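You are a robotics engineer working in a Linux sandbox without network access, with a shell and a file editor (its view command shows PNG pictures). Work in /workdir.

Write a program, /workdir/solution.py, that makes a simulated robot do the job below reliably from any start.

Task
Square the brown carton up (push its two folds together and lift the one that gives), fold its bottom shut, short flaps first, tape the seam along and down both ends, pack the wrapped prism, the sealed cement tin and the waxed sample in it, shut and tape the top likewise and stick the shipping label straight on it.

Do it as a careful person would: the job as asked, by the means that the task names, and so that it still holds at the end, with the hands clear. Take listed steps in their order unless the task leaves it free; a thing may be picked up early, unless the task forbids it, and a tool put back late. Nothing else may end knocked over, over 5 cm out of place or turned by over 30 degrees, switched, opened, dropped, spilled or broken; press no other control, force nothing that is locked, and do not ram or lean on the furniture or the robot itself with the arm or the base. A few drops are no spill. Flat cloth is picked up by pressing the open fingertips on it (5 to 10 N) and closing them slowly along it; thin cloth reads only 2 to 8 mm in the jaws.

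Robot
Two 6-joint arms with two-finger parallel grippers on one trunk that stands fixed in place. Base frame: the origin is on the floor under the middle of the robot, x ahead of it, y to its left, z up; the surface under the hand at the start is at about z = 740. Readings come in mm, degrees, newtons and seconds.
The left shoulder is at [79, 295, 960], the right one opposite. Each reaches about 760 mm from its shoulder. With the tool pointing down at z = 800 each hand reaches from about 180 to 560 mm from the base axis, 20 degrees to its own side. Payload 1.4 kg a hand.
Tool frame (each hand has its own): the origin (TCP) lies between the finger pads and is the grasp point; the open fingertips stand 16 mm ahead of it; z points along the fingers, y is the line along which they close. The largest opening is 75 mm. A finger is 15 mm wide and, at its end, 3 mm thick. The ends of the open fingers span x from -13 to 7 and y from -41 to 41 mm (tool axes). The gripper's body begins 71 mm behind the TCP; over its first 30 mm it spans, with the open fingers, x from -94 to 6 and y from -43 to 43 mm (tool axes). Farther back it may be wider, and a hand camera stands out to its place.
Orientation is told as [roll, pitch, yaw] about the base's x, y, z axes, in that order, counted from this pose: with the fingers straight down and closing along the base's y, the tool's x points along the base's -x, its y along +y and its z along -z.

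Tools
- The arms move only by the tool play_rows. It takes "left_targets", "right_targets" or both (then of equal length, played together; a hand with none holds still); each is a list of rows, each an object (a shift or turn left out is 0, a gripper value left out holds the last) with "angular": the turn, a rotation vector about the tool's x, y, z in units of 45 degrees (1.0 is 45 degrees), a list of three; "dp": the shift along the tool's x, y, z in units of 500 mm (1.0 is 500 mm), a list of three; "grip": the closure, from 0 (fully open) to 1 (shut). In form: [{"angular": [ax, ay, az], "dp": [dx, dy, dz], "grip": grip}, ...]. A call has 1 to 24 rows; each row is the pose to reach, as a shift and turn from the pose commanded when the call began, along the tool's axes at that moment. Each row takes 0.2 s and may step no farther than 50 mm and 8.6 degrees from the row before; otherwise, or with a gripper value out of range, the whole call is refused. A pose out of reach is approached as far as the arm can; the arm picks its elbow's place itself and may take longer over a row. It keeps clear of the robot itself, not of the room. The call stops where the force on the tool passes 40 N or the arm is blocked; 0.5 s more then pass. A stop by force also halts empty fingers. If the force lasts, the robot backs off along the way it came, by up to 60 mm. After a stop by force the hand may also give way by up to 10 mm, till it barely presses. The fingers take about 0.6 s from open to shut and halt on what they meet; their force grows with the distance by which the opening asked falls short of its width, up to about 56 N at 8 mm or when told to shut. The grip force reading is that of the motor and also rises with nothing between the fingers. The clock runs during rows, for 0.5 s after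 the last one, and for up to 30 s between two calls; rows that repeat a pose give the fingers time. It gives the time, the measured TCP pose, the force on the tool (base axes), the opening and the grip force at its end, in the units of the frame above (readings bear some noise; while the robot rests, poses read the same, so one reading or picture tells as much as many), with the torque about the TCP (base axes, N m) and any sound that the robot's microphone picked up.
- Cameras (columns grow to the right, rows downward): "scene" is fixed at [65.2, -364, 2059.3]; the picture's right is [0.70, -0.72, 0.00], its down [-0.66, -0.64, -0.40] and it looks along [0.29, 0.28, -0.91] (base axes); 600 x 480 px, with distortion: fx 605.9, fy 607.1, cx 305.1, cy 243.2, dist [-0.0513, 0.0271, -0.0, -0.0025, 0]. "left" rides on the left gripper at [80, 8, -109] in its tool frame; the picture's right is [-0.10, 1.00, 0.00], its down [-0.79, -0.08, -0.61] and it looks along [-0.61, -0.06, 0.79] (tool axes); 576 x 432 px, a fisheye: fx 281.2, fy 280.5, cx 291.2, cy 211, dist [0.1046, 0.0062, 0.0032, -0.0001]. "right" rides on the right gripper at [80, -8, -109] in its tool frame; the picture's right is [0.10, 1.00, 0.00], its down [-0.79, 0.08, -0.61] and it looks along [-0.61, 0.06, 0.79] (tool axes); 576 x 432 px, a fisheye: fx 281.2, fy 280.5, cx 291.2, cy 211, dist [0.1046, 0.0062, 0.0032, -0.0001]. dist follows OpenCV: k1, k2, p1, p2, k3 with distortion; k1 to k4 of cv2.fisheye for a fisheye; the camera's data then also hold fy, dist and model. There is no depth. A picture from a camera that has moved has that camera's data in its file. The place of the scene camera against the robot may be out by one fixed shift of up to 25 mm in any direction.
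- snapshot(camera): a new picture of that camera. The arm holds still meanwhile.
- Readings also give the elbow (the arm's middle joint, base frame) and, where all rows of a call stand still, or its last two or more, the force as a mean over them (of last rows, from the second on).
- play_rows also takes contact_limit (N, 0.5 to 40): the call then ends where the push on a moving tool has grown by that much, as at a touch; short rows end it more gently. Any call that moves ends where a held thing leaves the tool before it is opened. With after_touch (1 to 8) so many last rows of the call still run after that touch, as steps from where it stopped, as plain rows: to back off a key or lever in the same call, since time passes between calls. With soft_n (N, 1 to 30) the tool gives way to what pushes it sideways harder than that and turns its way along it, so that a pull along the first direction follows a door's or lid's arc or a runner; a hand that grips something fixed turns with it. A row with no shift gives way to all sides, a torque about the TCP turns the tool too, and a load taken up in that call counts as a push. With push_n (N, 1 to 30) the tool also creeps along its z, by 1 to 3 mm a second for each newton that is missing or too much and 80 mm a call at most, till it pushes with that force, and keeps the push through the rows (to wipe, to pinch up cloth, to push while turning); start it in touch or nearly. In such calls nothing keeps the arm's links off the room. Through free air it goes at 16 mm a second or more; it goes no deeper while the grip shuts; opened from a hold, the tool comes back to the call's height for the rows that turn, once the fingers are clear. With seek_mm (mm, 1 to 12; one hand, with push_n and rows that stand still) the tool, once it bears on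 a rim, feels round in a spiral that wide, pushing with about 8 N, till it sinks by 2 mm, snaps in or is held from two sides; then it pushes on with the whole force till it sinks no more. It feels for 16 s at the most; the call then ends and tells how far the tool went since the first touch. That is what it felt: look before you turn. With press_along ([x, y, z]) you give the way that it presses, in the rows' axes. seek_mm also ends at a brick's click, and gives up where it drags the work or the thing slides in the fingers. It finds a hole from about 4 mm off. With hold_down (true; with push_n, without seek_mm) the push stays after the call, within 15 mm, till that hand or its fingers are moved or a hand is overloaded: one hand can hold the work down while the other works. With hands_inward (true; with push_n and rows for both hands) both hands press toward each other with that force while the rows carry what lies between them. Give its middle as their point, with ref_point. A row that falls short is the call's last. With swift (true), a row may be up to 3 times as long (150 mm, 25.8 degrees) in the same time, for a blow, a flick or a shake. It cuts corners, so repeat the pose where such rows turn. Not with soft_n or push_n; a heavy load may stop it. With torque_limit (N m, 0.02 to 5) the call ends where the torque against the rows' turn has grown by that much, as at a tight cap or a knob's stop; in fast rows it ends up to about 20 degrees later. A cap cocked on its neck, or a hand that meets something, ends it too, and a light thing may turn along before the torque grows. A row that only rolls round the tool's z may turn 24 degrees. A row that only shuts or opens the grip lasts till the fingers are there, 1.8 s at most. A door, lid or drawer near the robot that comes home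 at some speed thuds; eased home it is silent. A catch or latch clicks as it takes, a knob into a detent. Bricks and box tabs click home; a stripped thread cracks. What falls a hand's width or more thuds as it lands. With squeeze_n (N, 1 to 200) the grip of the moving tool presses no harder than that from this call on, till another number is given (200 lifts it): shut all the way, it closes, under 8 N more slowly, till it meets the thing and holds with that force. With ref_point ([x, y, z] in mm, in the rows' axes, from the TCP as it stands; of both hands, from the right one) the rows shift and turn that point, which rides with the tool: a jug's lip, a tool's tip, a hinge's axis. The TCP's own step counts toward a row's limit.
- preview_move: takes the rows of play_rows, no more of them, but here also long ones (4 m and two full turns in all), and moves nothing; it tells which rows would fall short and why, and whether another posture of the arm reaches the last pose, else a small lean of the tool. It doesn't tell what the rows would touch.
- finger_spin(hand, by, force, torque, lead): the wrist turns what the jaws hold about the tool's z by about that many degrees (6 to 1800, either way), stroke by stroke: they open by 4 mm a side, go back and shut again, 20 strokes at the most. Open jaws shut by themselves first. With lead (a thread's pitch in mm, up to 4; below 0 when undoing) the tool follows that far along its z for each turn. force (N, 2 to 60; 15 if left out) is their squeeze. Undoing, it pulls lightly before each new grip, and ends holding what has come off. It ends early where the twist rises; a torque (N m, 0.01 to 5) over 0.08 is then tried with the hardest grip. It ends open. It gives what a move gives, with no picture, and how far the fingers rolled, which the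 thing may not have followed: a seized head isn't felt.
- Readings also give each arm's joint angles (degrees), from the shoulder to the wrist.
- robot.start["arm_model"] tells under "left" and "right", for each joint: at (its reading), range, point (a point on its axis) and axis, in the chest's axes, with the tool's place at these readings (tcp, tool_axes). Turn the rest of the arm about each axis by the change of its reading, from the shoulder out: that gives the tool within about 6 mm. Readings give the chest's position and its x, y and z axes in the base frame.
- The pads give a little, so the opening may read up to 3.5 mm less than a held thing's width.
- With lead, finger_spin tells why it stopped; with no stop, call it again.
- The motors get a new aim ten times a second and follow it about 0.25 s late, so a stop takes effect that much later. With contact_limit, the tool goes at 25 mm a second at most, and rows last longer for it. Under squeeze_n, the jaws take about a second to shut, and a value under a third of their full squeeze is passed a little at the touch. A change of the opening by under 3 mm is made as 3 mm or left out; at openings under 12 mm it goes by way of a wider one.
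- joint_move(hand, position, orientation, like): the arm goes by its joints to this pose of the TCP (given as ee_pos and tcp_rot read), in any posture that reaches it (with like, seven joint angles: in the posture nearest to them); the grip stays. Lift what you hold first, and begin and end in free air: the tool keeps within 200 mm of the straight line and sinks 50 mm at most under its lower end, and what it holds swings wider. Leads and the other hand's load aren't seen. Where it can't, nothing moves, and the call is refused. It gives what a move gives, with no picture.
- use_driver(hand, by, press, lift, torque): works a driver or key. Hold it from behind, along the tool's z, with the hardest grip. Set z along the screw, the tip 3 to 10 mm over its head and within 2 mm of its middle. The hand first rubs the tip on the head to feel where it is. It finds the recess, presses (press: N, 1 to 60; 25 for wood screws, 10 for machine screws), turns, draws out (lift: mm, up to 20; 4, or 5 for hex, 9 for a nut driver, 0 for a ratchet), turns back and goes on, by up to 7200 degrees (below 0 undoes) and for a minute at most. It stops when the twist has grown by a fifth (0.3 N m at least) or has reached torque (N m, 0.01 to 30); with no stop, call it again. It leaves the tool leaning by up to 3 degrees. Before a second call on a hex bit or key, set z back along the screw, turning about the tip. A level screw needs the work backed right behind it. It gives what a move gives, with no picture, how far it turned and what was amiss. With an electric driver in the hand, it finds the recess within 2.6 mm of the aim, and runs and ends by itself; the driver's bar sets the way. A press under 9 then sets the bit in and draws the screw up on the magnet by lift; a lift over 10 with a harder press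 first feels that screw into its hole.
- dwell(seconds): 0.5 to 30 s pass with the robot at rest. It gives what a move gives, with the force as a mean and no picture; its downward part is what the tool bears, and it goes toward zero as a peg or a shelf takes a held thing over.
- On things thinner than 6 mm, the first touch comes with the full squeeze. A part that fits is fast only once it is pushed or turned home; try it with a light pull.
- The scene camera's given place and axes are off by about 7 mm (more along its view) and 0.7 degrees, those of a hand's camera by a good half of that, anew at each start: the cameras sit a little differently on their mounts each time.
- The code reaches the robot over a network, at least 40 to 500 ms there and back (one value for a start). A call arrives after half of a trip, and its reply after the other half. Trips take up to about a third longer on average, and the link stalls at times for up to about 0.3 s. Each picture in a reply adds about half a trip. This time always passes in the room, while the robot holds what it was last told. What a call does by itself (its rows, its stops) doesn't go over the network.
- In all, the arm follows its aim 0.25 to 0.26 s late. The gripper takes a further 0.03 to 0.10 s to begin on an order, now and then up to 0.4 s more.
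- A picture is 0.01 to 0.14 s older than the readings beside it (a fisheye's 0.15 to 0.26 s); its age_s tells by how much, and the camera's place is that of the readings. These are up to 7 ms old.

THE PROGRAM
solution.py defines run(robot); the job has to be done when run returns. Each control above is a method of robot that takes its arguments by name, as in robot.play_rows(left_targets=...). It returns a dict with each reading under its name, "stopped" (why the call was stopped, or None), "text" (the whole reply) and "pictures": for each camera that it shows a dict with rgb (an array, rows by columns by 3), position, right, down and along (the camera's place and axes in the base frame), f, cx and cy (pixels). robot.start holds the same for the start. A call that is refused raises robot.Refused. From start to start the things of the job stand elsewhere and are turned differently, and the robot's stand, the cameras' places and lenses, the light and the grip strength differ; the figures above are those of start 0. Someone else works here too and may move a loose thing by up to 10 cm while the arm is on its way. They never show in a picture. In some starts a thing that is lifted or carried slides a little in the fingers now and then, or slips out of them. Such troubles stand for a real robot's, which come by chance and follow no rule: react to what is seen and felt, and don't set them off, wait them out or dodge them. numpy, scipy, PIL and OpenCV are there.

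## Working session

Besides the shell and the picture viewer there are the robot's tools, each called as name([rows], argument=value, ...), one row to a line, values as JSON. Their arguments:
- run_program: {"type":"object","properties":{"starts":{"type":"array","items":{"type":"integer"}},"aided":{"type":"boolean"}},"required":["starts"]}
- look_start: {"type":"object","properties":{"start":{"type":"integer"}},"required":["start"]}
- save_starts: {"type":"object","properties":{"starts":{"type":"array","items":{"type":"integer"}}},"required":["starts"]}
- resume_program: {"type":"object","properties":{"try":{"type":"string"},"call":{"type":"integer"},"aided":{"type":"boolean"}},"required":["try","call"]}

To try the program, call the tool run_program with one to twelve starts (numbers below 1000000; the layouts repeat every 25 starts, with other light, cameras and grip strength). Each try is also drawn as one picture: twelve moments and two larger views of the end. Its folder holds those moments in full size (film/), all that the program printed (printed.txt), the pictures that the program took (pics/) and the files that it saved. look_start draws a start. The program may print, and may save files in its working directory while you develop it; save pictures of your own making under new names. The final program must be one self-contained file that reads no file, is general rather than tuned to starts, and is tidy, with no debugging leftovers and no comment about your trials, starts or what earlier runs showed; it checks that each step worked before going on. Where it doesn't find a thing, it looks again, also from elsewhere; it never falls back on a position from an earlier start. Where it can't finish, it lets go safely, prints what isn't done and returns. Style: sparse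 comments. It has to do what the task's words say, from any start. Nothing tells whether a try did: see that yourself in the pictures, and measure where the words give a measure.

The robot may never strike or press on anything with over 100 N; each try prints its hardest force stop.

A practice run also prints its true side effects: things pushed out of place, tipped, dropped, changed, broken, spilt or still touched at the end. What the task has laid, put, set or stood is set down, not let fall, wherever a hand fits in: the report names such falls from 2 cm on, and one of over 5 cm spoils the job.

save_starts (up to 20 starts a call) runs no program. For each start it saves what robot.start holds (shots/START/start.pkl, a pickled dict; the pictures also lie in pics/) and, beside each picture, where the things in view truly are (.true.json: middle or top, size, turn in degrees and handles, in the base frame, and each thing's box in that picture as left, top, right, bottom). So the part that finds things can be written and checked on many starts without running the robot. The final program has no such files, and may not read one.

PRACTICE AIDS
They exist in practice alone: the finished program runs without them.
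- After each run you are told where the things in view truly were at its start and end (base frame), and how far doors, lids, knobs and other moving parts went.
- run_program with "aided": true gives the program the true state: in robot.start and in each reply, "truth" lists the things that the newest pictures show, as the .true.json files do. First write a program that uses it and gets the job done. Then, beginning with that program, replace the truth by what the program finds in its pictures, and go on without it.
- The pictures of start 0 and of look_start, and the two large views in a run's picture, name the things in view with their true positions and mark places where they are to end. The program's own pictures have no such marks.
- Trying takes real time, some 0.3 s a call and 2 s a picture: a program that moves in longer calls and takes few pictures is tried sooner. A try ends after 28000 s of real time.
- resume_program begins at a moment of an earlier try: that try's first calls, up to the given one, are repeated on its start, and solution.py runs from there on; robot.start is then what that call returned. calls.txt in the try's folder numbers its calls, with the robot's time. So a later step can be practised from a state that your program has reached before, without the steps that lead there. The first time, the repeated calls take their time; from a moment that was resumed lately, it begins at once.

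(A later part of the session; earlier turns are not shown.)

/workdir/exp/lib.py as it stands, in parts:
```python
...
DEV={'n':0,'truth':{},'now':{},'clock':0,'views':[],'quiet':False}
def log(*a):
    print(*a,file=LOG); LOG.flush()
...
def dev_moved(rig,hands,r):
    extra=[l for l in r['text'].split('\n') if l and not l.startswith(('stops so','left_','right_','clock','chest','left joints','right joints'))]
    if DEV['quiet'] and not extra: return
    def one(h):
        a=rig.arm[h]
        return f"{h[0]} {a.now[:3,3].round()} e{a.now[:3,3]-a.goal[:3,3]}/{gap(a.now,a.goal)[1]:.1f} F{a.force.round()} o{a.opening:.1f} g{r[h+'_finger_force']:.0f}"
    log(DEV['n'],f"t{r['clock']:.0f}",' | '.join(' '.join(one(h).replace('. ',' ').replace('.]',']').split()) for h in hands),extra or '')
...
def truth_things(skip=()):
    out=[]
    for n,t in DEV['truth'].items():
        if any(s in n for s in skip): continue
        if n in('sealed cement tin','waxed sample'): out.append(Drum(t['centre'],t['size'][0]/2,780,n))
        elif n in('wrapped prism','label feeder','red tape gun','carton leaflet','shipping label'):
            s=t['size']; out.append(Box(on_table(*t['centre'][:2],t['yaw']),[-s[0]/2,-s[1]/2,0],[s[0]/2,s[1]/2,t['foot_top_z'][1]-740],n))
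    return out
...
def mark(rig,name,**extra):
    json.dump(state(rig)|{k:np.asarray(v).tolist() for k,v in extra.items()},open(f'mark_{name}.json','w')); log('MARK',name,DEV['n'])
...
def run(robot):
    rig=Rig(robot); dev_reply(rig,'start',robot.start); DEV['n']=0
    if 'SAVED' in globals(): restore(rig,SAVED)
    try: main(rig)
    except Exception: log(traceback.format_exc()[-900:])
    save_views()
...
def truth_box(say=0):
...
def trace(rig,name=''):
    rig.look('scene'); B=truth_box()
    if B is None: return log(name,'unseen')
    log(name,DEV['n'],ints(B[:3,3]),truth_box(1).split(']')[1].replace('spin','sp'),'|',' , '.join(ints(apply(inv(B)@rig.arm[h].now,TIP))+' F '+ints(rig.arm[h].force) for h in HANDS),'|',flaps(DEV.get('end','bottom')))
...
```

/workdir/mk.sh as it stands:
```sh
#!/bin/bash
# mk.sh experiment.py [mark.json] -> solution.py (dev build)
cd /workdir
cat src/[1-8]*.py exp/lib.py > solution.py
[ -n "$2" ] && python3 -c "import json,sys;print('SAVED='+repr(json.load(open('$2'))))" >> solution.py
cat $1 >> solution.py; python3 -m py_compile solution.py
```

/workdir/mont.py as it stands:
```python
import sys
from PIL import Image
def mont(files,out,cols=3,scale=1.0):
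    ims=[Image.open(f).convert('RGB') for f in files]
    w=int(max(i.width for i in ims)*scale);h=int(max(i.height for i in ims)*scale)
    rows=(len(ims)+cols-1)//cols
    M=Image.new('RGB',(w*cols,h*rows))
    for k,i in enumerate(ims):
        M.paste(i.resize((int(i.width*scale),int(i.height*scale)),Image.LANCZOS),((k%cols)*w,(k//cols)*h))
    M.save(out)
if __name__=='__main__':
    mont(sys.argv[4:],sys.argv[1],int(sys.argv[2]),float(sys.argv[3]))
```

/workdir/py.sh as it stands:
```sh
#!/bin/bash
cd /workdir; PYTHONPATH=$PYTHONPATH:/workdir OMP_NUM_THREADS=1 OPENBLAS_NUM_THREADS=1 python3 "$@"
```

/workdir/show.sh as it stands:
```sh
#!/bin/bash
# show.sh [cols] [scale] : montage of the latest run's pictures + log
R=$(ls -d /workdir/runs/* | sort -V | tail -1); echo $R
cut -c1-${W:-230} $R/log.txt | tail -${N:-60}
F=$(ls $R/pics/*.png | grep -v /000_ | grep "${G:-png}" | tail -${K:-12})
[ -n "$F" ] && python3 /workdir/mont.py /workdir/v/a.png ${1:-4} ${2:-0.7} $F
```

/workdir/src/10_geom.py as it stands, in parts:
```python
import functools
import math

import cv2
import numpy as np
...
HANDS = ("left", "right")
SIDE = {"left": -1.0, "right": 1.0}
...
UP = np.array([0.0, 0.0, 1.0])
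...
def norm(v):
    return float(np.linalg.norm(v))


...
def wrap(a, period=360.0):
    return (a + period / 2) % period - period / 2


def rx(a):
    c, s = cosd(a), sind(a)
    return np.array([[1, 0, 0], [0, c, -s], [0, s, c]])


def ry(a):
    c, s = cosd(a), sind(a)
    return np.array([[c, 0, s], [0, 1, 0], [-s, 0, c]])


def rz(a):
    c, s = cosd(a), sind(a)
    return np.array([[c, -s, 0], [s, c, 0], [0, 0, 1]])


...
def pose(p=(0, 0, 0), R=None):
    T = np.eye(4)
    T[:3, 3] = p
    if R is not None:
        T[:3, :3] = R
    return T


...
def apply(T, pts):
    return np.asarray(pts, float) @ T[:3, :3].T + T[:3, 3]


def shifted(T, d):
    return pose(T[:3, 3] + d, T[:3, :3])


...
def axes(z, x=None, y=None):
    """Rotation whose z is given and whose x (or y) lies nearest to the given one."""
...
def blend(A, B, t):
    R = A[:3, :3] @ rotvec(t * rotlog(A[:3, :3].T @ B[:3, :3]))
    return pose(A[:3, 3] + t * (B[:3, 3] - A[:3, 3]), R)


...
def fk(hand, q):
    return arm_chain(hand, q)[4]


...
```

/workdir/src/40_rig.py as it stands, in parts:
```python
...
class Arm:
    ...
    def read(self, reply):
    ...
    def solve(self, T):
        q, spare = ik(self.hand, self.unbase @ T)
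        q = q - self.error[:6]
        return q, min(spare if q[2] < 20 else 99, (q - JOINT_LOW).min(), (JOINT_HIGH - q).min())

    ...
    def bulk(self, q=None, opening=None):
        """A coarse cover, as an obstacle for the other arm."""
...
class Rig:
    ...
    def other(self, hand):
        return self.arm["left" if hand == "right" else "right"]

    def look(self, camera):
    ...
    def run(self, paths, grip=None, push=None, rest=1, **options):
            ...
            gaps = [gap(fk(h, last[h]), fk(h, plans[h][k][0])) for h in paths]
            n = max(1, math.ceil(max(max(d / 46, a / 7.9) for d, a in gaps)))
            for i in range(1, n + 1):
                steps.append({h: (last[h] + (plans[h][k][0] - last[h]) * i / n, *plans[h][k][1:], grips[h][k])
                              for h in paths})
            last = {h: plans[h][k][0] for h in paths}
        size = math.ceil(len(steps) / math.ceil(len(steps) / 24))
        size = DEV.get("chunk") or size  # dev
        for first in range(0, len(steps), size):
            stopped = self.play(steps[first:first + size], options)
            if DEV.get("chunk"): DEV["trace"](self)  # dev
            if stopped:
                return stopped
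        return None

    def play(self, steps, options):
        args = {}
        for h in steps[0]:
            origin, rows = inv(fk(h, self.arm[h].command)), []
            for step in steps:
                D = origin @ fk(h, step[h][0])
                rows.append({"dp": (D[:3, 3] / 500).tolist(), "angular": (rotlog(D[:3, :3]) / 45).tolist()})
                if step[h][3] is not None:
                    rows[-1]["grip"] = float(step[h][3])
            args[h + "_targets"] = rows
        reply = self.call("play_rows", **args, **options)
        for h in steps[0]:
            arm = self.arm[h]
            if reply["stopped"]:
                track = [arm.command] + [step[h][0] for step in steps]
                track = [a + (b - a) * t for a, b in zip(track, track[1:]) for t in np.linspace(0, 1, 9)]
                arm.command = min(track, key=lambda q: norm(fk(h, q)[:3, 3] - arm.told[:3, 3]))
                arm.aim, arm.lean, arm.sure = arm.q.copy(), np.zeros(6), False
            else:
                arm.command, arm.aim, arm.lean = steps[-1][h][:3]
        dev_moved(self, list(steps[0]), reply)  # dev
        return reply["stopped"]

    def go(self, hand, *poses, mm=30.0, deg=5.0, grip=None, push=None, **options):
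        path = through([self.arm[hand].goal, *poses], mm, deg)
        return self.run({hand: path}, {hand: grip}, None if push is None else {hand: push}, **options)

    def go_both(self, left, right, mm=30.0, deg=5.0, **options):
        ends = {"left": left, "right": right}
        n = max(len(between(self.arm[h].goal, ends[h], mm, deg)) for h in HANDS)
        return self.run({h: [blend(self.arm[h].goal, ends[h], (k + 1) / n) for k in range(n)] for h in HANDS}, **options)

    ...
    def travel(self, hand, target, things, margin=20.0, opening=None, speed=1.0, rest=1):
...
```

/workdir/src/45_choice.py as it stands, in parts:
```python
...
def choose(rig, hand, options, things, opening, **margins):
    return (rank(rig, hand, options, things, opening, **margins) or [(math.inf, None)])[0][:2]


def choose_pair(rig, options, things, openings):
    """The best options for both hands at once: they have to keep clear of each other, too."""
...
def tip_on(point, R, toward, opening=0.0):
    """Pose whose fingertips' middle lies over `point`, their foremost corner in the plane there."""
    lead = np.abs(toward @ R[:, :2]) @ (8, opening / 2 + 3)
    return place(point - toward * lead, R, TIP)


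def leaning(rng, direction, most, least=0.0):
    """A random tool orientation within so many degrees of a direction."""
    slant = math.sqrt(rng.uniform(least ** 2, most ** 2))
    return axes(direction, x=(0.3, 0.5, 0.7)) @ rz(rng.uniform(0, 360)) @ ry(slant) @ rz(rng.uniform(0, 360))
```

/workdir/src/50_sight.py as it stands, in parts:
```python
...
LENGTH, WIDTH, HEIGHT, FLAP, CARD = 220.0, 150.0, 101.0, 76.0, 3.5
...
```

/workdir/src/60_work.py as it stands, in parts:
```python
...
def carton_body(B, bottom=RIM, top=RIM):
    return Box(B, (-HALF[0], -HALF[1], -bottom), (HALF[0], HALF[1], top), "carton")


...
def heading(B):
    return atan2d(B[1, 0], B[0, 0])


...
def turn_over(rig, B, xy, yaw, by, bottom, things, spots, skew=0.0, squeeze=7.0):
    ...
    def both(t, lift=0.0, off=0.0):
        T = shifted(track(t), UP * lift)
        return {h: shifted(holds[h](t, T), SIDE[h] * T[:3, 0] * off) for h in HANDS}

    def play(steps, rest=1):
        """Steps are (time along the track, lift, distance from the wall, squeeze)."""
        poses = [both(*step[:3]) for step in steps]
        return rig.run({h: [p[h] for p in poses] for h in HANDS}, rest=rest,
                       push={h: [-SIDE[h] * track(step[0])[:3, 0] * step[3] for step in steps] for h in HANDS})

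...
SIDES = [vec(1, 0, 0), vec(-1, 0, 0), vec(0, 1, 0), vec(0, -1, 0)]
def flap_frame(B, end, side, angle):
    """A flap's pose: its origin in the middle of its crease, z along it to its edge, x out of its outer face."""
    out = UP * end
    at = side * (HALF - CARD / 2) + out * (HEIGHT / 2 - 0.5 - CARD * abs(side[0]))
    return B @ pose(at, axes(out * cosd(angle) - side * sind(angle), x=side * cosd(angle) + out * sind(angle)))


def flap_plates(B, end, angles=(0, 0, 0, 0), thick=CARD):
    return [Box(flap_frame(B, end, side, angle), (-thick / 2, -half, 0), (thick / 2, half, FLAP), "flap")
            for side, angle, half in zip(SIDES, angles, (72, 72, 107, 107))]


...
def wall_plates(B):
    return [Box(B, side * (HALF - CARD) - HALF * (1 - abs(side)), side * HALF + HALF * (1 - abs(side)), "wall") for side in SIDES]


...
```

```bash
cd /workdir
cat >> src/60_work.py <<'E'


def upright(B):
    """The standing carton's frame with z up and x to the robot's right."""
    return pose(B[:3, 3], rz(wrap(heading(B) + 90, 180) - 90))


def astride(B, hand, along, across, twist=0.0):
    """Axes of a hand that closes across the seam, leaning inward along it and away from the robot."""
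    return B[:3, :3] @ rz(twist) @ rx(across) @ ry(SIDE[hand] * along) @ axes(-UP, x=(SIDE[hand], 0, 0))


def finger_on(point, R, toward, opening, way):
    """Like tip_on, for the one finger that lies the given way from the other."""
    return shifted(tip_on(point, R, toward, -3), -R[:, 1] * np.sign(R[:, 1] @ way) * (opening / 2 + 1.5))


def on_flap(B, side, angle, u, radius, off=0.0):
    """A point on a flap's outer face, and the way into it; u counts along the carton's x or y."""
    F = flap_frame(B, 1, SIDES[side], angle)
    return apply(F, (CARD / 2 + off, 0, radius)) + B[:3, 1 - side // 2] * u, -F[:3, 0]


def shut_long_flaps(rig, B, things):
    away = B[:3, 1]

    def shape(*angles):
        return wall_plates(B) + flap_plates(B, 1, angles)

    def hook(along, twist, t, off=0.0):
        R = astride(B, "left", along, 30 + 12 * t, twist)
        return shifted(finger_on(on_flap(B, 1, 98, 50, 45)[0], R, -UP, 75 - 49 * t, -away), UP * off)

    def press(R, side, u, radius, angle, off=0.0):
        point, into = on_flap(B, side, angle, u, radius, off)
        return tip_on(point, R, into)

    def pin(R, u, angle, off=0.0):
        point, into = on_flap(B, 3, angle, u, 50, off)
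        return finger_on(point, R, into, 50, -away)

    def hook_options(h):
        for _ in range(200):
            if h == "left":
                way = functools.partial(hook, rig.rng.uniform(10, 40), rig.rng.uniform(-6, 6))
                yield 0, [(way(t), flap_plates(B, 1)[3:]) for t in (0, 1)], way
            else:
                way = functools.partial(press, leaning(rig.rng, -B[:3, 0] - UP, 25), 0, rig.rng.uniform(-30, 0), 45)
                yield 0, [(way(98), shape(98, 98, a, 0)) for a in (0, 42)], way

    def far_options():
        for _ in range(400):
            way = functools.partial(press, leaning(rig.rng, -B[:3, 0] - UP, 30), 2, rig.rng.uniform(25, 75), 58)
            yield 0, [(way(a, off), shape(90, 90, a, 0)) for a, off in ((38, 15), (38, 0), (90, 0))], way

    def pin_options():
        for _ in range(100):
            along, twist = rig.rng.uniform(15, 55), rig.rng.uniform(-8, 8)
            way = functools.partial(pin, astride(B, "left", along, 0, twist), -60)
            yield abs(twist) / 4 + (55 - along) / 5, [way(0, 15), way(45), way(90)], way

    cost, ways = choose_pair(rig, hook_options, things, {"left": 75, "right": 0})
    hooked = rig.arm["left"].bulk(rig.arm["left"].solve(ways["left"](1))[0], 26)
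    cost2, far = choose(rig, "right", far_options(), things + [hooked], 0)
    cost3, near = choose(rig, "left", pin_options(), things, 50)
    log("long", cost, cost2, cost3)  # dev
    around = things + [carton_body(B)]
    rig.travel("left", ways["left"](0, 100), around, opening=75)
    rig.travel("right", shifted(ways["right"](70), UP * 75), around, opening=0)
    rig.go_both(ways["left"](0), ways["right"](98), mm=12, push=dict.fromkeys(HANDS, -UP * 2))
    trace(rig, "held")  # dev
    times = np.linspace(0.1, 1, 10)
    rig.run({"left": [ways["left"](t) for t in times]}, {"left": [49 * t / 75 for t in times]}, {"left": -UP * 3 - away})
    trace(rig, "hooked")  # dev
    rig.go("right", shifted(ways["right"](70), UP * 55), shifted(far(38, 15), UP * 30), far(38, 15), far(40), mm=20)
    rig.run({"right": [far(42)]}, push={"right": on_flap(B, 2, 50, 0, 0)[1] * 3})
    trace(rig, "taken")  # dev
    T = ways["left"](1)
    rig.go("left", shifted(T, -T[:3, 2] * 110), mm=20)
    trace(rig, "out")  # dev
    angles = np.linspace(46, 92, 10)
    rig.run({"right": [far(a) for a in angles]}, push={"right": [on_flap(B, 2, a / 2 + 45, 0, 0)[1] * (1 + a / 16) for a in angles]})
    trace(rig, "far")  # dev
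    rig.travel("left", shifted(near(0, 15), UP * 45), things + shape(90, 90, 90, 0), opening=50)
    rig.go("left", near(0, 15), near(0), mm=15)
    angles = np.linspace(5, 90, 18)
    DEV['chunk'] = DEV.get('fold')  # dev
    rig.run({"left": [near(a) for a in angles]}, push={"left": [on_flap(B, 3, a, 0, 0)[1] * 5 * min(1, a / 55) for a in angles]})
    DEV['chunk'] = 0  # dev
    rig.run({"left": [near(90)]}, push={"left": -UP * 13})
    rig.go("right", far(90, 40), mm=15)
    trace(rig, "pinned")  # dev
E
cat > exp/e21.py <<'E'
def main(rig):
    DEV['quiet']=True; rig.look('scene'); B=upright(truth_box()); TH=truth_things(); DEV['fold']=5
    shut_long_flaps(rig,B,TH); mark(rig,'long')
E
./mk.sh exp/e21.py runs/056_start20/mark_short.json
```

```text
(no output)
```

resume_program(try="056_start20", call=108, aided=true)

```text
start 20: the program ran to its end; ended at 243 s after 28 calls; force stops 0; side effects: ship carton is still touched; ship carton front bottom is still touched; picture: runs/057_start20/film.png
truly, at the start (base frame, mm): brown carton middle [463.0, -23.0, 742.0], turned -74.0 degrees; wrapped prism middle [385.0, 274.0, 760.0], turned -79.0 degrees; brown carton inside top [420.0, -35.0, 818.0], turned -74.0 degrees; sealed cement tin middle [476.0, 202.0, 760.0], turned -155.0 degrees; waxed sample middle [526.0, 292.0, 760.0], turned -165.0 degrees; shipping label middle [624.0, 200.0, 815.0], turned -95.0 degrees; brown carton left bottom flap middle [371.0, -13.0, 748.0], turned to 0.0 degrees (shut 90.0, open 0.0); brown carton front bottom flap middle [377.0, -48.0, 742.0], turned to 0.0 degrees (shut 90.0, open 0.0); brown carton left wall middle [453.0, 11.0, 748.0], turned to 2.0 degrees (shut 90.0, open 0.0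); brown carton back bottom flap middle [419.0, -191.0, 751.0], turned to 0.0 degrees (shut 90.0, open 0.0); brown carton back wall middle [505.0, -167.0, 751.0], turned to 178.0 degrees (shut 90.0, open 0.0); brown carton left top flap middle [534.0, 35.0, 748.0], turned to 0.0 degrees (shut 90.0, open 0.0); brown carton front top flap middle [548.0, 2.0, 742.0], turned to 0.0 degrees (shut 90.0, open 0.0); label feeder middle [650.0, 198.0, 777.0], turned -95.0 degrees; brown carton back top flap middle [590.0, -142.0, 751.0], turned to 0.0 degrees (shut 90.0, open 0.0)
truly, at the end (base frame, mm): brown carton middle [193.0, -21.0, 806.0], turned -86.0 degrees; wrapped prism middle [385.0, 274.0, 760.0], turned -79.0 degrees; brown carton inside top [235.0, -27.0, 883.0], turned -86.0 degrees; sealed cement tin middle [476.0, 202.0, 760.0], turned -155.0 degrees; waxed sample middle [526.0, 292.0, 760.0], turned -165.0 degrees; shipping label middle [624.0, 200.0, 815.0], turned -95.0 degrees; brown carton back top flap middle [370.0, -14.0, 810.0], turned to -0.2 degrees (shut 90.0, open 0.0); brown carton back wall middle [324.0, -25.0, 886.0], turned to 91.6 degrees (shut 90.0, open 0.0); brown carton left top flap middle [296.0, 97.0, 785.0], turned to 0.9 degrees (shut 90.0, open 0.0); brown carton left wall middle [252.0, 88.0, 857.0], turned to 88.4 degrees (shut 90.0, open 0.0); brown carton back bottom flap middle [274.0, -36.0, 958.0], turned to 7.5 degrees (shut 90.0, open 0.0); brown carton left bottom flap middle [222.0, 45.0, 904.0], turned to 70.2 degrees (shut 90.0, open 0.0); brown carton right top flap middle [310.0, -123.0, 762.0], turned to 1.0 degrees (shut 90.0, open 0.0); brown carton right wall middle [266.0, -134.0, 834.0], turned to 88.4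 degrees (shut 90.0, open 0.0); brown carton front top flap middle [240.0, -10.0, 731.0], turned to 1.3 degrees (shut 90.0, open 0.0); brown carton right bottom flap middle [237.0, -103.0, 883.0], turned to 81.0 degrees (shut 90.0, open 0.0)
truly, parts that move: brown carton left bottom flap turns from 90 (shut) to 0 (open) degrees: 0 at the start, 0 to 130.5 on the way, 70.2 at the end; brown carton front bottom flap turns from 90 (shut) to 0 (open) degrees: 0 at the start, 0 to 0.2 on the way, 0.2 at the end; brown carton left wall turns from 90 (shut) to 0 (open) degrees: 2 at the start, 2 to 91.5 on the way, 88.4 at the end; brown carton back bottom flap turns from 90 (shut) to 0 (open) degrees: 0 at the start, 0 to 23.6 on the way, 7.5 at the end; brown carton back wall turns from 90 (shut) to 0 (open) degrees: 178 at the start, 88.5 to 178 on the way, 91.6 at the end; brown carton left top flap turns from 90 (shut) to 0 (open) degrees: 0 at the start, 0 to 1.2 on the way, 0.9 at the end; brown carton front top flap turns from 90 (shut) to 0 (open) degrees: 0 at the start, 0 to 1.3 on the way, 1.3 at the end; brown carton back top flap turns from 90 (shut) to 0 (open) degrees: 0 at the start, -0.2 to 1.9 on the way, -0.2 at the end
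```

```bash
cd /workdir && K=12 ./show.sh 4 0.6
```

```text
/workdir/runs/057_start20
long 0.0 0.0 0.49916198868120665
held 113 436 -63 866  yaw -92.0 sp -180.0 tip 0.0 th 90.1 | -66 -79 -63 F 0 0 3 , 69 27 -47 F 0 0 3 | 99 104 0 0
114 t214 l [494 15 939] e[0 0 0]/0.0 F[0 0 3] o25.5 g4 ['stopped in row 11 (left hand): the held thing left the tool; the commanded pose is now the measured one']
hooked 115 426 -60 866  yaw -86.0 sp -180.0 tip 0.0 th 87.4 | -58 -80 -63 F 0 0 3 , 68 22 -48 F -1 0 1 | 100 86 0 24
taken 119 425 -59 866  yaw -86.3 sp 180.0 tip 0.0 th 87.6 | -58 -80 -63 F 0 0 0 , 73 -46 -122 F 5 0 3 | 88 86 0 24
out 121 374 -3 888  yaw -91.1 sp -151.1 tip -0.0 th 88.0 | -59 -85 -63 F 2 -1 0 , 125 -133 -35 F 2 0 0 | 86 84 0 11
far 123 374 -3 888  yaw -91.1 sp -151.1 tip -0.0 th 88.0 | -59 -85 -63 F 2 -2 -1 , 136 -77 15 F 0 0 1 | 86 84 0 11
 127 259 -23 846  yaw -86.4 sp -148.2 tip -6.1 th 88.4 | -22 -179 -14 F -3 0 -1 , 121 -195 28 F 0 -1 1 | 81 70 0 8
 129 259 -23 846  yaw -86.4 sp -148.2 tip -6.0 th 88.4 | -21 -189 11 F -2 0 0 , 121 -195 28 F 1 0 0 | 81 70 0 8
 131 259 -23 846  yaw -86.4 sp -148.2 tip -6.0 th 88.4 | -18 -185 38 F -3 0 -1 , 121 -195 28 F 0 -1 1 | 81 70 0 8
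 133 259 -23 846  yaw -86.4 sp -148.2 tip -6.0 th 88.4 | -16 -173 55 F -1 1 0 , 121 -195 28 F 0 -1 1 | 81 70 0 8
pinned 136 259 -23 846  yaw -86.4 sp -148.2 tip -6.0 th 88.4 | -26 -137 82 F -2 0 0 , 109 -233 -24 F 0 -1 -1 | 81 70 - 8
MARK long 136
```

View /workdir/v/a.png

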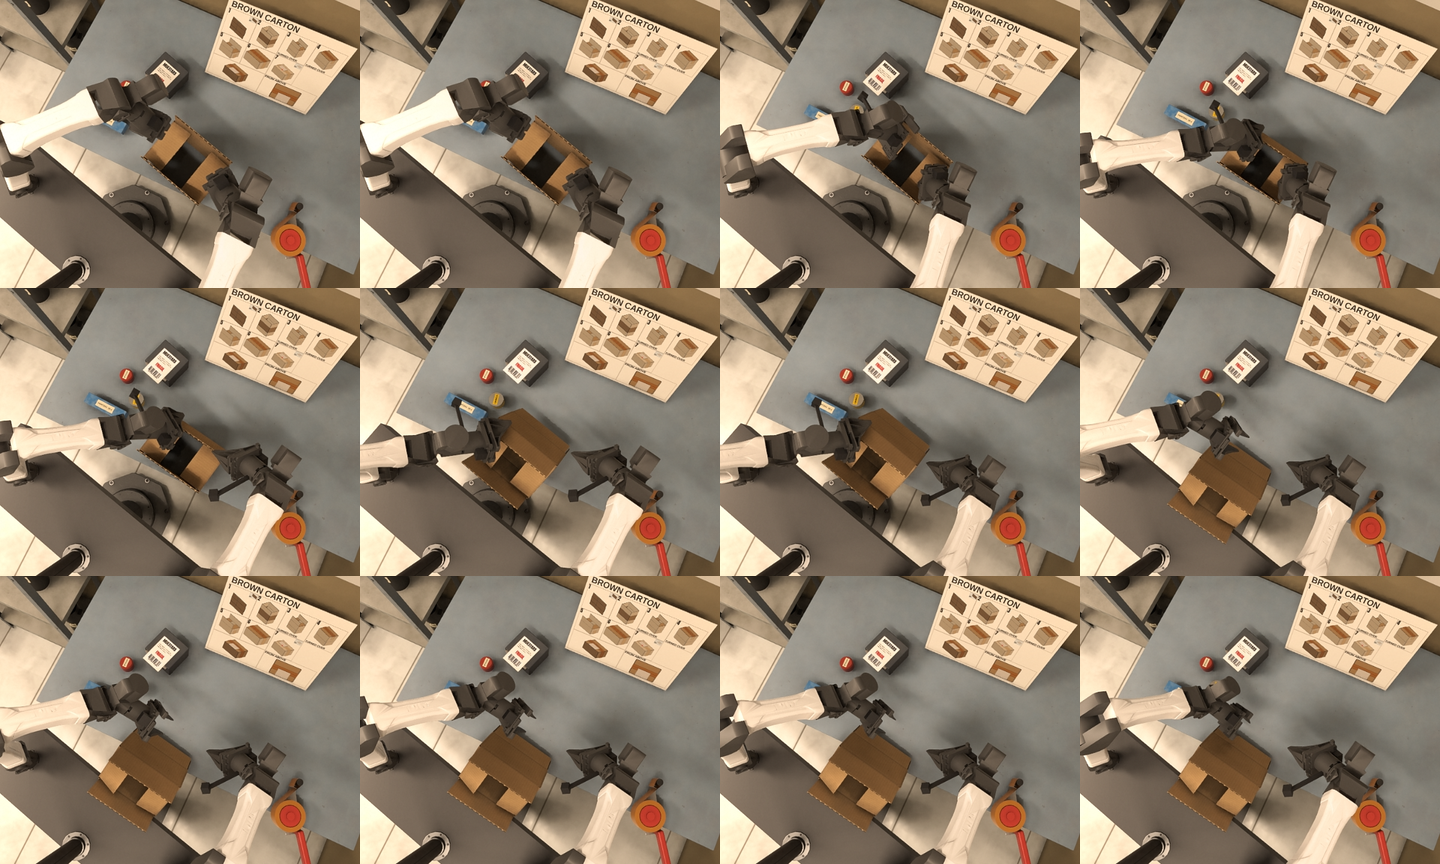

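```bash
cd /workdir && python3 - <<'E'
s=open('src/40_rig.py').read()
old=s[s.index("        for first in range(0, len(steps), size):"):s.index("    def play(")]
new='''        while steps:
            stopped, done = self.play(steps[:size], options)
            if DEV.get("chunk"): DEV["trace"](self)  # dev
            if stopped and ("left the tool" not in stopped or any(self.arm[h].load is not None for h in paths)):
                return stopped
            steps = steps[done:]
        return None

'''
s=s.replace(old,new)
old=s[s.index("        for h in steps[0]:\n            arm = self.arm[h]\n            if reply"):s.index("    def go(")]
new='''        row = re.search(r"in row (\\d+)", reply["stopped"] or "")
        for h in steps[0]:
            arm = self.arm[h]
            if reply["stopped"]:
                track = [arm.command] + [step[h][0] for step in steps]
                track = [a + (b - a) * t for a, b in zip(track, track[1:]) for t in np.linspace(0, 1, 9)]
                arm.sure = "now the measured one" in reply["text"]
                arm.command = arm.q.copy() if arm.sure else min(track, key=lambda q: norm(fk(h, q)[:3, 3] - arm.told[:3, 3]))
                arm.aim, arm.lean = arm.q.copy(), np.zeros(6)
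            else:
                arm.command, arm.aim, arm.lean = steps[-1][h][:3]
        dev_moved(self, list(steps[0]), reply)  # dev
        return reply["stopped"], max(1, int(row[1]) - 1) if row else len(steps)

'''
s=s.replace(old,new); open('src/40_rig.py','w').write(s)
s=open('src/10_geom.py').read(); open('src/10_geom.py','w').write(s.replace("import math\n","import math\nimport re\n"))
s=open('src/60_work.py').read()
s=s[:s.index("def shut_long_flaps")]+'''def shut_long_flaps(rig, B, things):
    """The left hand tips the far flap over the short ones, the right folds the near one, the left then pins both."""
    away = B[:3, 1]

    def shape(*angles):
        return wall_plates(B) + flap_plates(B, 1, angles)

    def hook(along, twist, t):
        """From 0 to 1 the fingers close on the far flap, till 2 they draw up along it, till 3 they fold it down."""
        R = astride(B, "left", along, np.interp(t, (0, 1, 1.5, 2, 3), (22, 30, 30, 12, 0)), twist)
        opening = np.interp(t, (0, 1, 1.1, 1.5, 2), (60, 8, 18, 18, 50))
        point, into = on_flap(B, 2, np.interp(t, (2, 3), (25, 90)), -60, 52)
        inner = finger_on(on_flap(B, 1, 97, np.interp(t, (0, 1), (60, 70)), 50)[0], R, -UP, opening, -away)
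        outer = finger_on(point, R, into, opening, away)
        force = -UP * np.interp(t, (0, 1, 1.2), (2, 5, 0)) + into * np.interp(t, (1.2, 2, 2.5, 3), (0, 2, 5, 5))
        return blend(inner, outer, np.interp(t, (1.1, 1.6), (0, 1))), 1 - opening / 75, force

    def press(R, side, u, radius, angle, off=0.0):
        point, into = on_flap(B, side, angle, u, radius, off)
        return tip_on(point, R, into)

    def hook_options(h):
        for _ in range(200):
            if h == "left":
                along = rig.rng.uniform(10, 45)
                way = functools.partial(hook, along, rig.rng.uniform(-2, 2))
                yield abs(along - 38) / 5, [(way(t)[0], flap_plates(B, 1)[3:4 if t < 2 else 3]) for t in (0, 1, 2, 3)], way
            else:
                way = functools.partial(press, leaning(rig.rng, -B[:3, 0] - UP, 25), 0, rig.rng.uniform(-30, 0), 45)
                yield 0, [(way(98), shape(98, 98, 30, 0))] * 4, way

    def near_options():
        for _ in range(400):
            u = rig.rng.uniform(10, 70)
            way = functools.partial(press, leaning(rig.rng, away - B[:3, 0] - UP, 30), 3, u, 58)
            yield u / 10, [(way(a, off), shape(90, 90, 30, a)) for a, off in ((0, 15), (45, 0), (90, 0))], way

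    def play(start, end, count):
        poses, grips, forces = zip(*[ways["left"](t) for t in np.linspace(start, end, count + 1)[1:]])
        rig.run({"left": poses}, {"left": list(grips)}, {"left": list(forces)})

    cost, ways = choose_pair(rig, hook_options, things, {"left": 60, "right": 0})
    hooked = [rig.arm["left"].bulk(rig.arm["left"].solve(ways["left"](t)[0])[0], opening) for t, opening in ((1, 8), (3, 50))]
    cost2, near = choose(rig, "right", near_options(), things + hooked, 0)
    log("long", cost, cost2)  # dev
    around = things + [carton_body(B)]
    rig.travel("left", shifted(ways["left"](0)[0], UP * 105), around, opening=60)
    rig.travel("right", shifted(ways["right"](70), UP * 75), around, opening=0)
    rig.go_both(ways["left"](0)[0], ways["right"](98), mm=12, push=dict.fromkeys(HANDS, -UP * 2))
    trace(rig, "held")  # dev
    play(0, 1, 10)
    trace(rig, "hooked")  # dev
    rig.go("right", shifted(ways["right"](70), UP * 75))
    rig.travel("right", near(0, 15), around)
    trace(rig, "ready")  # dev
    angles = np.r_[0, 0, np.linspace(5, 90, 18)]
    DEV['chunk'] = DEV.get('fold')  # dev
    rig.run({"right": [near(a) for a in angles]},
            push={"right": [on_flap(B, 3, a, 0, 0)[1] * 3.8 * min(1, a / 55) - UP * a / 20 for a in angles]})
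    play(1, 2, 10)
    play(2, 3, 13)
    DEV['chunk'] = 0  # dev
    rig.run({"left": [ways["left"](3)[0]]}, push={"left": -UP * 13})
    rig.go("right", near(90, 40), mm=15)
    trace(rig, "pinned")  # dev
'''
open('src/60_work.py','w').write(s)
E
sed -i "s/DEV\['fold'\]=5/DEV['fold']=7/" exp/e21.py; ./mk.sh exp/e21.py runs/056_start20/mark_short.json
```

```text
(no output)
```

resume_program(try="056_start20", call=108, aided=true)

```text
start 20: the program ran to its end; ended at 239 s after 28 calls; force stops 0; side effects: ship carton left bottom is still touched; ship carton back bottom is still touched; ship carton front bottom is still touched; picture: runs/058_start20/film.png
truly, at the start (base frame, mm): brown carton middle [463.0, -23.0, 742.0], turned -74.0 degrees; wrapped prism middle [385.0, 274.0, 760.0], turned -79.0 degrees; brown carton inside top [420.0, -35.0, 818.0], turned -74.0 degrees; sealed cement tin middle [476.0, 202.0, 760.0], turned -155.0 degrees; waxed sample middle [526.0, 292.0, 760.0], turned -165.0 degrees; shipping label middle [624.0, 200.0, 815.0], turned -95.0 degrees; brown carton left bottom flap middle [371.0, -13.0, 748.0], turned to 0.0 degrees (shut 90.0, open 0.0); brown carton front bottom flap middle [377.0, -48.0, 742.0], turned to 0.0 degrees (shut 90.0, open 0.0); brown carton left wall middle [453.0, 11.0, 748.0], turned to 2.0 degrees (shut 90.0, open 0.0); brown carton back bottom flap middle [419.0, -191.0, 751.0], turned to 0.0 degrees (shut 90.0, open 0.0); brown carton back wall middle [505.0, -167.0, 751.0], turned to 178.0 degrees (shut 90.0, open 0.0); brown carton left top flap middle [534.0, 35.0, 748.0], turned to 0.0 degrees (shut 90.0, open 0.0); brown carton front top flap middle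 [548.0, 2.0, 742.0], turned to 0.0 degrees (shut 90.0, open 0.0); label feeder middle [650.0, 198.0, 777.0], turned -95.0 degrees; brown carton back top flap middle [590.0, -142.0, 751.0], turned to 0.0 degrees (shut 90.0, open 0.0)
truly, at the end (base frame, mm): brown carton middle [401.0, -107.0, 871.0], turned -52.0 degrees; wrapped prism middle [385.0, 274.0, 760.0], turned -79.0 degrees; brown carton inside top [462.0, -59.0, 913.0], turned -52.0 degrees; waxed sample middle [526.0, 292.0, 760.0], turned -165.0 degrees; shipping label middle [624.0, 200.0, 815.0], turned -95.0 degrees; brown carton front bottom flap middle [404.0, -104.0, 960.0], turned to 2.7 degrees (shut 90.0, open 0.0); brown carton left bottom flap middle [417.0, -3.0, 908.0], turned to 101.1 degrees (shut 90.0, open 0.0); brown carton back bottom flap middle [519.0, -21.0, 954.0], turned to 16.3 degrees (shut 90.0, open 0.0); brown carton left wall middle [394.0, 27.0, 869.0], turned to 88.1 degrees (shut 90.0, open 0.0); brown carton back wall middle [525.0, -16.0, 867.0], turned to 91.9 degrees (shut 90.0, open 0.0); brown carton right bottom flap middle [510.0, -118.0, 918.0], turned to 86.2 degrees (shut 90.0, open 0.0); brown carton left top flap middle [393.0, 24.0, 784.0], turned to 1.2 degrees (shut 90.0, open 0.0); brown carton back top flap middle [524.0, -17.0, 778.0], turned to -2.1 degrees (shut 90.0, open 0.0); brown carton front top flap middle [399.0, -108.0, 782.0], turned to 1.3 degrees (shut 90.0, open 0.0); brown carton right wall middle [532.0, -150.0, 869.0], turned to 88.1 degrees (shut 90.0, open 0.0); label feeder middle [650.0, 198.0, 777.0], turned -95.0 degrees
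truly, parts that move: brown carton left bottom flap turns from 90 (shut) to 0 (open) degrees: 0 at the start, 0 to 101.1 on the way, 101.1 at the end; brown carton front bottom flap turns from 90 (shut) to 0 (open) degrees: 0 at the start, 0 to 7.8 on the way, 2.7 at the end; brown carton left wall turns from 90 (shut) to 0 (open) degrees: 2 at the start, 2 to 90.6 on the way, 88.1 at the end; brown carton back bottom flap turns from 90 (shut) to 0 (open) degrees: 0 at the start, 0 to 29.3 on the way, 16.3 at the end; brown carton back wall turns from 90 (shut) to 0 (open) degrees: 178 at the start, 89.4 to 178 on the way, 91.9 at the end; brown carton left top flap turns from 90 (shut) to 0 (open) degrees: 0 at the start, 0 to 1.2 on the way, 1.2 at the end; brown carton front top flap turns from 90 (shut) to 0 (open) degrees: 0 at the start, -5.7 to 11.5 on the way, 1.3 at the end; brown carton back top flap turns from 90 (shut) to 0 (open) degrees: 0 at the start, -2.1 to 2 on the way, -2.1 at the end
```

```bash
cd /workdir && K=8 ./show.sh 4 0.6
```

```text
/workdir/runs/058_start20
long 0.005625341987196464 1.0224083801582935
held 113 435 -62 866  yaw -91.7 sp 180.0 tip -0.0 th 90.1 | -62 -86 -57 F 0 0 4 , 71 9 -48 F 0 0 4 | 98 101 0 0
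114 t214 l [508 11 932] e[0 0 0]/0.0 F[-0 1 4] o6.8 g4 ['stopped in row 11 (left hand): the held thing left the tool; the commanded pose is now the measured one']
hooked 116 436 -60 866  yaw -91.2 sp 180.0 tip -0.0 th 88.4 | -61 -75 -55 F 3 -1 6 , 70 7 -48 F 0 -1 1 | 99 86 0 25
ready 119 436 -61 866  yaw -91.2 sp -180.0 tip -0.0 th 88.4 | -61 -75 -55 F 3 1 6 , 12 103 -126 F 0 1 0 | 86 86 0 25
 121 439 -61 866  yaw -90.0 sp -180.0 tip -0.0 th 88.4 | -61 -75 -55 F 4 -1 4 , 12 74 -107 F -6 -1 0 | 87 86 8 26
 123 457 -63 866  yaw -81.5 sp 180.0 tip -0.0 th 88.4 | -60 -73 -55 F 5 -1 3 , 10 82 -57 F -5 0 2 | 87 87 3 28
 125 470 -56 866  yaw -77.9 sp -179.9 tip -0.0 th 88.3 | -58 -72 -55 F 8 2 1 , 9 81 -48 F -8 -3 11 | 87 87 1 29
 127 468 -62 878  yaw -67.3 sp -170.6 tip 0.0 th 88.0 | -50 -53 -80 F 0 1 1 , -9 81 -28 F -2 -1 1 | 87 73 1 16
 129 467 -62 876  yaw -65.7 sp -172.1 tip -0.0 th 87.9 | -51 -44 -83 F -2 1 1 , -11 81 -27 F -2 0 2 | 86 71 1 14
 131 456 -62 868  yaw -60.0 sp -177.3 tip -0.0 th 87.9 | -53 -43 -82 F 5 4 6 , -12 80 -21 F -3 -3 2 | 86 71 1 14
 133 452 -62 866  yaw -56.6 sp 180.0 tip 0.0 th 88.0 | -56 -47 -62 F 2 3 4 , -13 79 -17 F -3 -1 2 | 87 77 1 16
pinned 136 463 -62 869  yaw -52.0 sp 178.3 tip 0.1 th 88.1 | -59 -49 -48 F 4 1 10 , -22 76 -72 F -4 -3 -3 | 86 101 3 16
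MARK long 136
```

View /workdir/v/a.png

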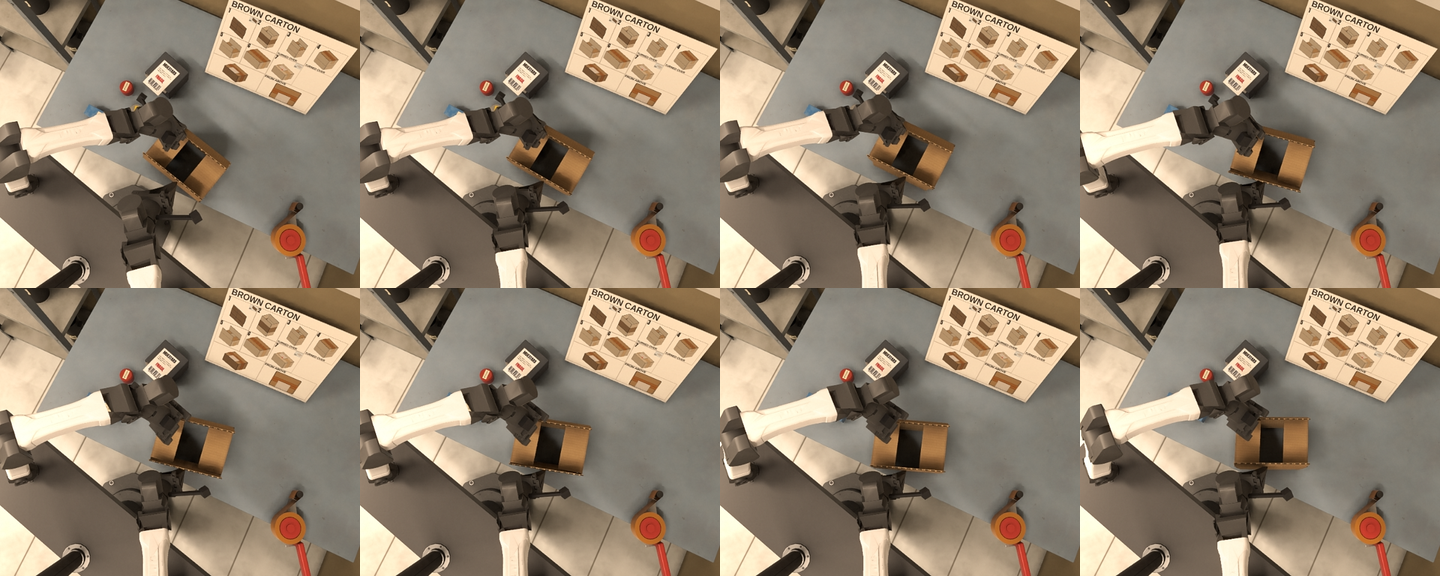

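```bash
cd /workdir && python3 - <<'E'
s=open('src/60_work.py').read()
s=s[:s.index("def shut_long_flaps")]+'''def shut_long_flaps(rig, B, things):
    """The left hand tips the far flap over the short ones, the right presses it down, the left folds the near one and pins both."""
    right, away = B[:3, 0], B[:3, 1]

    def shape(*angles):
        return wall_plates(B) + flap_plates(B, 1, angles)

    def hook(along, t):
        """From 0 to 1 the fingers close on the far flap, till 2 they tip it, till 3 they draw off it sideways."""
        tilt = np.interp(t, (0, 1, 2), (22, 34, 53))
        opening = np.interp(t, (0, 1, 1.6, 2, 2.2), (60, 16, 7, 7, 22))
        point = on_flap(B, 1, np.interp(t, (1, 2), (99, 92)), np.interp(t, (0, 1, 2), (57, 64, 68)), 45)[0]
        point = point + np.interp(t, (2.1, 2.4), (0, 1)) * (UP * 10 - away * 18) - right * np.interp(t, (2.2, 3), (0, 95))
        force = -UP * np.interp(t, (0, 1, 2, 2.2), (3, 5, 5, 0))
        return finger_on(point, astride(B, "left", along, tilt), -UP, opening, -away), 1 - opening / 75, force

    def press(R, side, u, angle, off=0.0):
        point, into = on_flap(B, side, angle, u, np.interp(angle, (45, 90, 98), (63, 53, 45)), off)
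        return tip_on(point, R, into)

    def pin(R, u, angle, off=0.0):
        point, into = on_flap(B, 3, angle, u, 52, off)
        return finger_on(point, R, into, 50, -away)

    def hook_options(h):
        for _ in range(200):
            if h == "left":
                along = rig.rng.uniform(15, 45)
                way = functools.partial(hook, along)
                yield abs(along - 34) / 3, [way(t)[0] for t in (0, 2, 3)], way
            else:
                way = functools.partial(press, leaning(rig.rng, -right - UP, 25), 0, rig.rng.uniform(-35, -10))
                yield 0, [(way(98), shape(98, 98, 52, 0))] * 3, way

    def far_options():
        for _ in range(400):
            u = rig.rng.uniform(15, 75)
            way = functools.partial(press, leaning(rig.rng, -right - UP, 30), 2, u)
            yield u / 15, [(way(a, off), shape(90, 90, a, 0)) for a, off in ((45, 15), (45, 0), (90, 0))], way

    def pin_options():
        for _ in range(100):
            along, twist = rig.rng.uniform(15, 55), rig.rng.uniform(-4, 4)
            way = functools.partial(pin, astride(B, "left", along, 0, twist), -50)
            yield abs(twist) + (55 - along) / 5, [way(0, 15), way(45), way(90)], way

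    def play(start, end, count):
        poses, grips, forces = zip(*[ways["left"](t) for t in np.linspace(start, end, count + 1)[1:]])
        rig.run({"left": poses}, {"left": list(grips)}, {"left": list(forces)})

    cost, ways = choose_pair(rig, hook_options, things, {"left": 60, "right": 0})
    hooked = rig.arm["left"].bulk(rig.arm["left"].solve(ways["left"](2)[0])[0], 20)
    cost2, far = choose(rig, "right", far_options(), things + [hooked], 0)
    cost3, near = choose(rig, "left", pin_options(), things, 50)
    log("long", cost, cost2, cost3)  # dev
    around = things + [carton_body(B)]
    rig.travel("left", shifted(ways["left"](0)[0], UP * 105), around, opening=60)
    rig.travel("right", shifted(ways["right"](70), UP * 75), around, opening=0)
    rig.go_both(ways["left"](0)[0], ways["right"](98), mm=12, push=dict.fromkeys(HANDS, -UP * 3))
    trace(rig, "held")  # dev
    play(0, 1, 9)
    trace(rig, "hooked")  # dev
    play(1, 2, 6)
    trace(rig, "tipped")  # dev
    rig.go("right", shifted(ways["right"](70), UP * 55), shifted(far(45, 15), UP * 30), far(45, 15), far(50), mm=15)
    rig.run({"right": [far(53)]}, push={"right": on_flap(B, 2, 65, 0, 0)[1] * 5})
    trace(rig, "taken")  # dev
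    play(2, 3, 10)
    trace(rig, "out")  # dev
    angles = np.linspace(57, 90, 8)
    rig.run({"right": [far(a) for a in angles]}, push={"right": [on_flap(B, 2, a / 2 + 45, 0, 0)[1] * (a / 6 - 3) for a in angles]})
    trace(rig, "far")  # dev
    rig.travel("left", shifted(near(0, 15), UP * 45), things + shape(90, 90, 90, 0), opening=50)
    rig.go("left", near(0, 15), near(0), mm=15)
    angles = np.linspace(5, 90, 18)
    DEV['chunk'] = DEV.get('fold')  # dev
    rig.run({"left": [near(a) for a in angles]}, push={"left": [on_flap(B, 3, a, 0, 0)[1] * 6 * min(1, a / 55) for a in angles]})
    DEV['chunk'] = 0  # dev
    rig.run({"left": [near(90)]}, push={"left": -UP * 15})
    rig.go("right", far(90, 40), mm=15)
    trace(rig, "pinned")  # dev
'''
open('src/60_work.py','w').write(s)
E
./mk.sh exp/e21.py runs/056_start20/mark_short.json
```

```text
(no output)
```

resume_program(try="056_start20", call=108, aided=true)

```text
start 20: the program ran to its end; ended at 248 s after 30 calls; force stops 0; side effects: ship carton left bottom is still touched; ship carton right bottom is still touched; ship carton back bottom is still touched; picture: runs/059_start20/film.png
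truly, at the start (base frame, mm): brown carton middle [463.0, -23.0, 742.0], turned -74.0 degrees; wrapped prism middle [385.0, 274.0, 760.0], turned -79.0 degrees; brown carton inside top [420.0, -35.0, 818.0], turned -74.0 degrees; sealed cement tin middle [476.0, 202.0, 760.0], turned -155.0 degrees; waxed sample middle [526.0, 292.0, 760.0], turned -165.0 degrees; shipping label middle [624.0, 200.0, 815.0], turned -95.0 degrees; brown carton left bottom flap middle [371.0, -13.0, 748.0], turned to 0.0 degrees (shut 90.0, open 0.0); brown carton front bottom flap middle [377.0, -48.0, 742.0], turned to 0.0 degrees (shut 90.0, open 0.0); brown carton left wall middle [453.0, 11.0, 748.0], turned to 2.0 degrees (shut 90.0, open 0.0); brown carton back bottom flap middle [419.0, -191.0, 751.0], turned to 0.0 degrees (shut 90.0, open 0.0); brown carton back wall middle [505.0, -167.0, 751.0], turned to 178.0 degrees (shut 90.0, open 0.0); brown carton left top flap middle [534.0, 35.0, 748.0], turned to 0.0 degrees (shut 90.0, open 0.0); brown carton front top flap middle [548.0, 2.0, 742.0], turned to 0.0 degrees (shut 90.0, open 0.0); label feeder middle [650.0, 198.0, 777.0], turned -95.0 degrees; brown carton back top flap middle [590.0, -142.0, 751.0], turned to 0.0 degrees (shut 90.0, open 0.0)
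truly, at the end (base frame, mm): brown carton middle [371.0, 83.0, 866.0], turned -112.0 degrees; wrapped prism middle [385.0, 274.0, 760.0], turned -79.0 degrees; brown carton inside top [443.0, 55.0, 911.0], turned -112.0 degrees; waxed sample middle [526.0, 292.0, 760.0], turned -165.0 degrees; shipping label middle [624.0, 200.0, 815.0], turned -95.0 degrees; brown carton right bottom flap middle [414.0, -21.0, 897.0], turned to 114.3 degrees (shut 90.0, open 0.0); brown carton right wall middle [400.0, -53.0, 866.0], turned to 87.4 degrees (shut 90.0, open 0.0); brown carton back bottom flap middle [501.0, 24.0, 954.0], turned to 16.9 degrees (shut 90.0, open 0.0); brown carton back wall middle [512.0, 20.0, 866.0], turned to 92.6 degrees (shut 90.0, open 0.0); brown carton front bottom flap middle [371.0, 83.0, 955.0], turned to -0.1 degrees (shut 90.0, open 0.0); brown carton left bottom flap middle [467.0, 121.0, 909.0], turned to 96.3 degrees (shut 90.0, open 0.0); brown carton right top flap middle [400.0, -52.0, 782.0], turned to 0.1 degrees (shut 90.0, open 0.0); brown carton front top flap middle [372.0, 82.0, 778.0], turned to 1.9 degrees (shut 90.0, open 0.0); brown carton back top flap middle [511.0, 20.0, 778.0], turned to 0.7 degrees (shut 90.0, open 0.0); brown carton left wall middle [483.0, 155.0, 866.0], turned to 87.4 degrees (shut 90.0, open 0.0); brown carton left top flap middle [482.0, 155.0, 782.0], turned to 1.2 degrees (shut 90.0, open 0.0)
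truly, parts that move: brown carton left bottom flap turns from 90 (shut) to 0 (open) degrees: 0 at the start, 0 to 113.8 on the way, 96.3 at the end; brown carton front bottom flap turns from 90 (shut) to 0 (open) degrees: 0 at the start, -0.1 to 0.1 on the way, -0.1 at the end; brown carton left wall turns from 90 (shut) to 0 (open) degrees: 2 at the start, 2 to 90.8 on the way, 87.4 at the end; brown carton back bottom flap turns from 90 (shut) to 0 (open) degrees: 0 at the start, -1.5 to 49.8 on the way, 16.9 at the end; brown carton back wall turns from 90 (shut) to 0 (open) degrees: 178 at the start, 89.2 to 178 on the way, 92.6 at the end; brown carton left top flap turns from 90 (shut) to 0 (open) degrees: 0 at the start, 0 to 1.2 on the way, 1.2 at the end; brown carton front top flap turns from 90 (shut) to 0 (open) degrees: 0 at the start, 0 to 2.4 on the way, 1.9 at the end; brown carton back top flap turns from 90 (shut) to 0 (open) degrees: 0 at the start, -0.7 to 3.4 on the way, 0.7 at the end
```

```bash
cd /workdir && K=8 ./show.sh 4 0.6
```

```text
/workdir/runs/059_start20
long 0.03628353988121091 1.0867298948956707 1.0289189818220654
held 113 436 -63 866  yaw -92.3 sp 180.0 tip -0.0 th 90.8 | -70 -80 -49 F 2 1 6 , 63 23 -47 F -1 1 3 | 102 114 0 -2
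114 t213 l [502 16 932] e[0 0 0]/0.0 F[-0 1 4] o14.4 g3 ['stopped in row 10 (left hand): the held thing left the tool; the commanded pose is now the measured one']
hooked 116 430 -61 866  yaw -90.7 sp -179.9 tip 0.0 th 89.3 | -67 -78 -54 F 2 0 6 , 64 18 -48 F 0 0 2 | 103 92 0 24
117 t216 l [496 16 928] e[0 0 0]/0.0 F[0 1 3] o6.5 g3 ['stopped in row 5 (left hand): the held thing left the tool; the commanded pose is now the measured one']
tipped 119 431 -61 866  yaw -90.5 sp 180.0 tip 0.0 th 89.3 | -66 -72 -51 F 1 0 6 , 64 20 -48 F 0 1 1 | 103 93 0 48
taken 123 431 -61 866  yaw -90.4 sp -180.0 tip -0.0 th 89.2 | -66 -72 -51 F 1 0 6 , 16 -30 -102 F 3 0 2 | 88 93 0 50
out 125 407 27 867  yaw -94.9 sp -179.8 tip -0.0 th 89.6 | -70 -78 -67 F 1 -2 0 , 99 -57 -100 F 3 1 2 | 86 86 0 34
far 127 396 40 867  yaw -103.7 sp -180.0 tip -0.0 th 90.0 | -72 -80 -67 F 2 -1 0 , 129 -56 -16 F 0 0 1 | 85 87 0 36
 131 411 45 868  yaw -102.4 sp 178.8 tip -0.0 th 89.1 | 53 -16 -92 F -3 1 0 , 140 -40 -15 F 1 -1 2 | 84 80 0 22
 133 434 48 870  yaw -107.7 sp 177.5 tip -0.0 th 87.7 | 53 -14 -57 F -4 1 2 , 146 -32 -13 F 0 1 1 | 88 77 0 21
 135 442 50 866  yaw -111.8 sp -180.0 tip -0.0 th 87.4 | 57 -7 -42 F 0 0 6 , 148 -36 -15 F 0 0 1 | 102 75 0 20
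pinned 138 442 51 866  yaw -111.7 sp -180.0 tip -0.0 th 87.4 | 57 1 -26 F -1 -2 11 , 114 -66 -108 F 0 0 -2 | 114 96 0 17
MARK long 138
```

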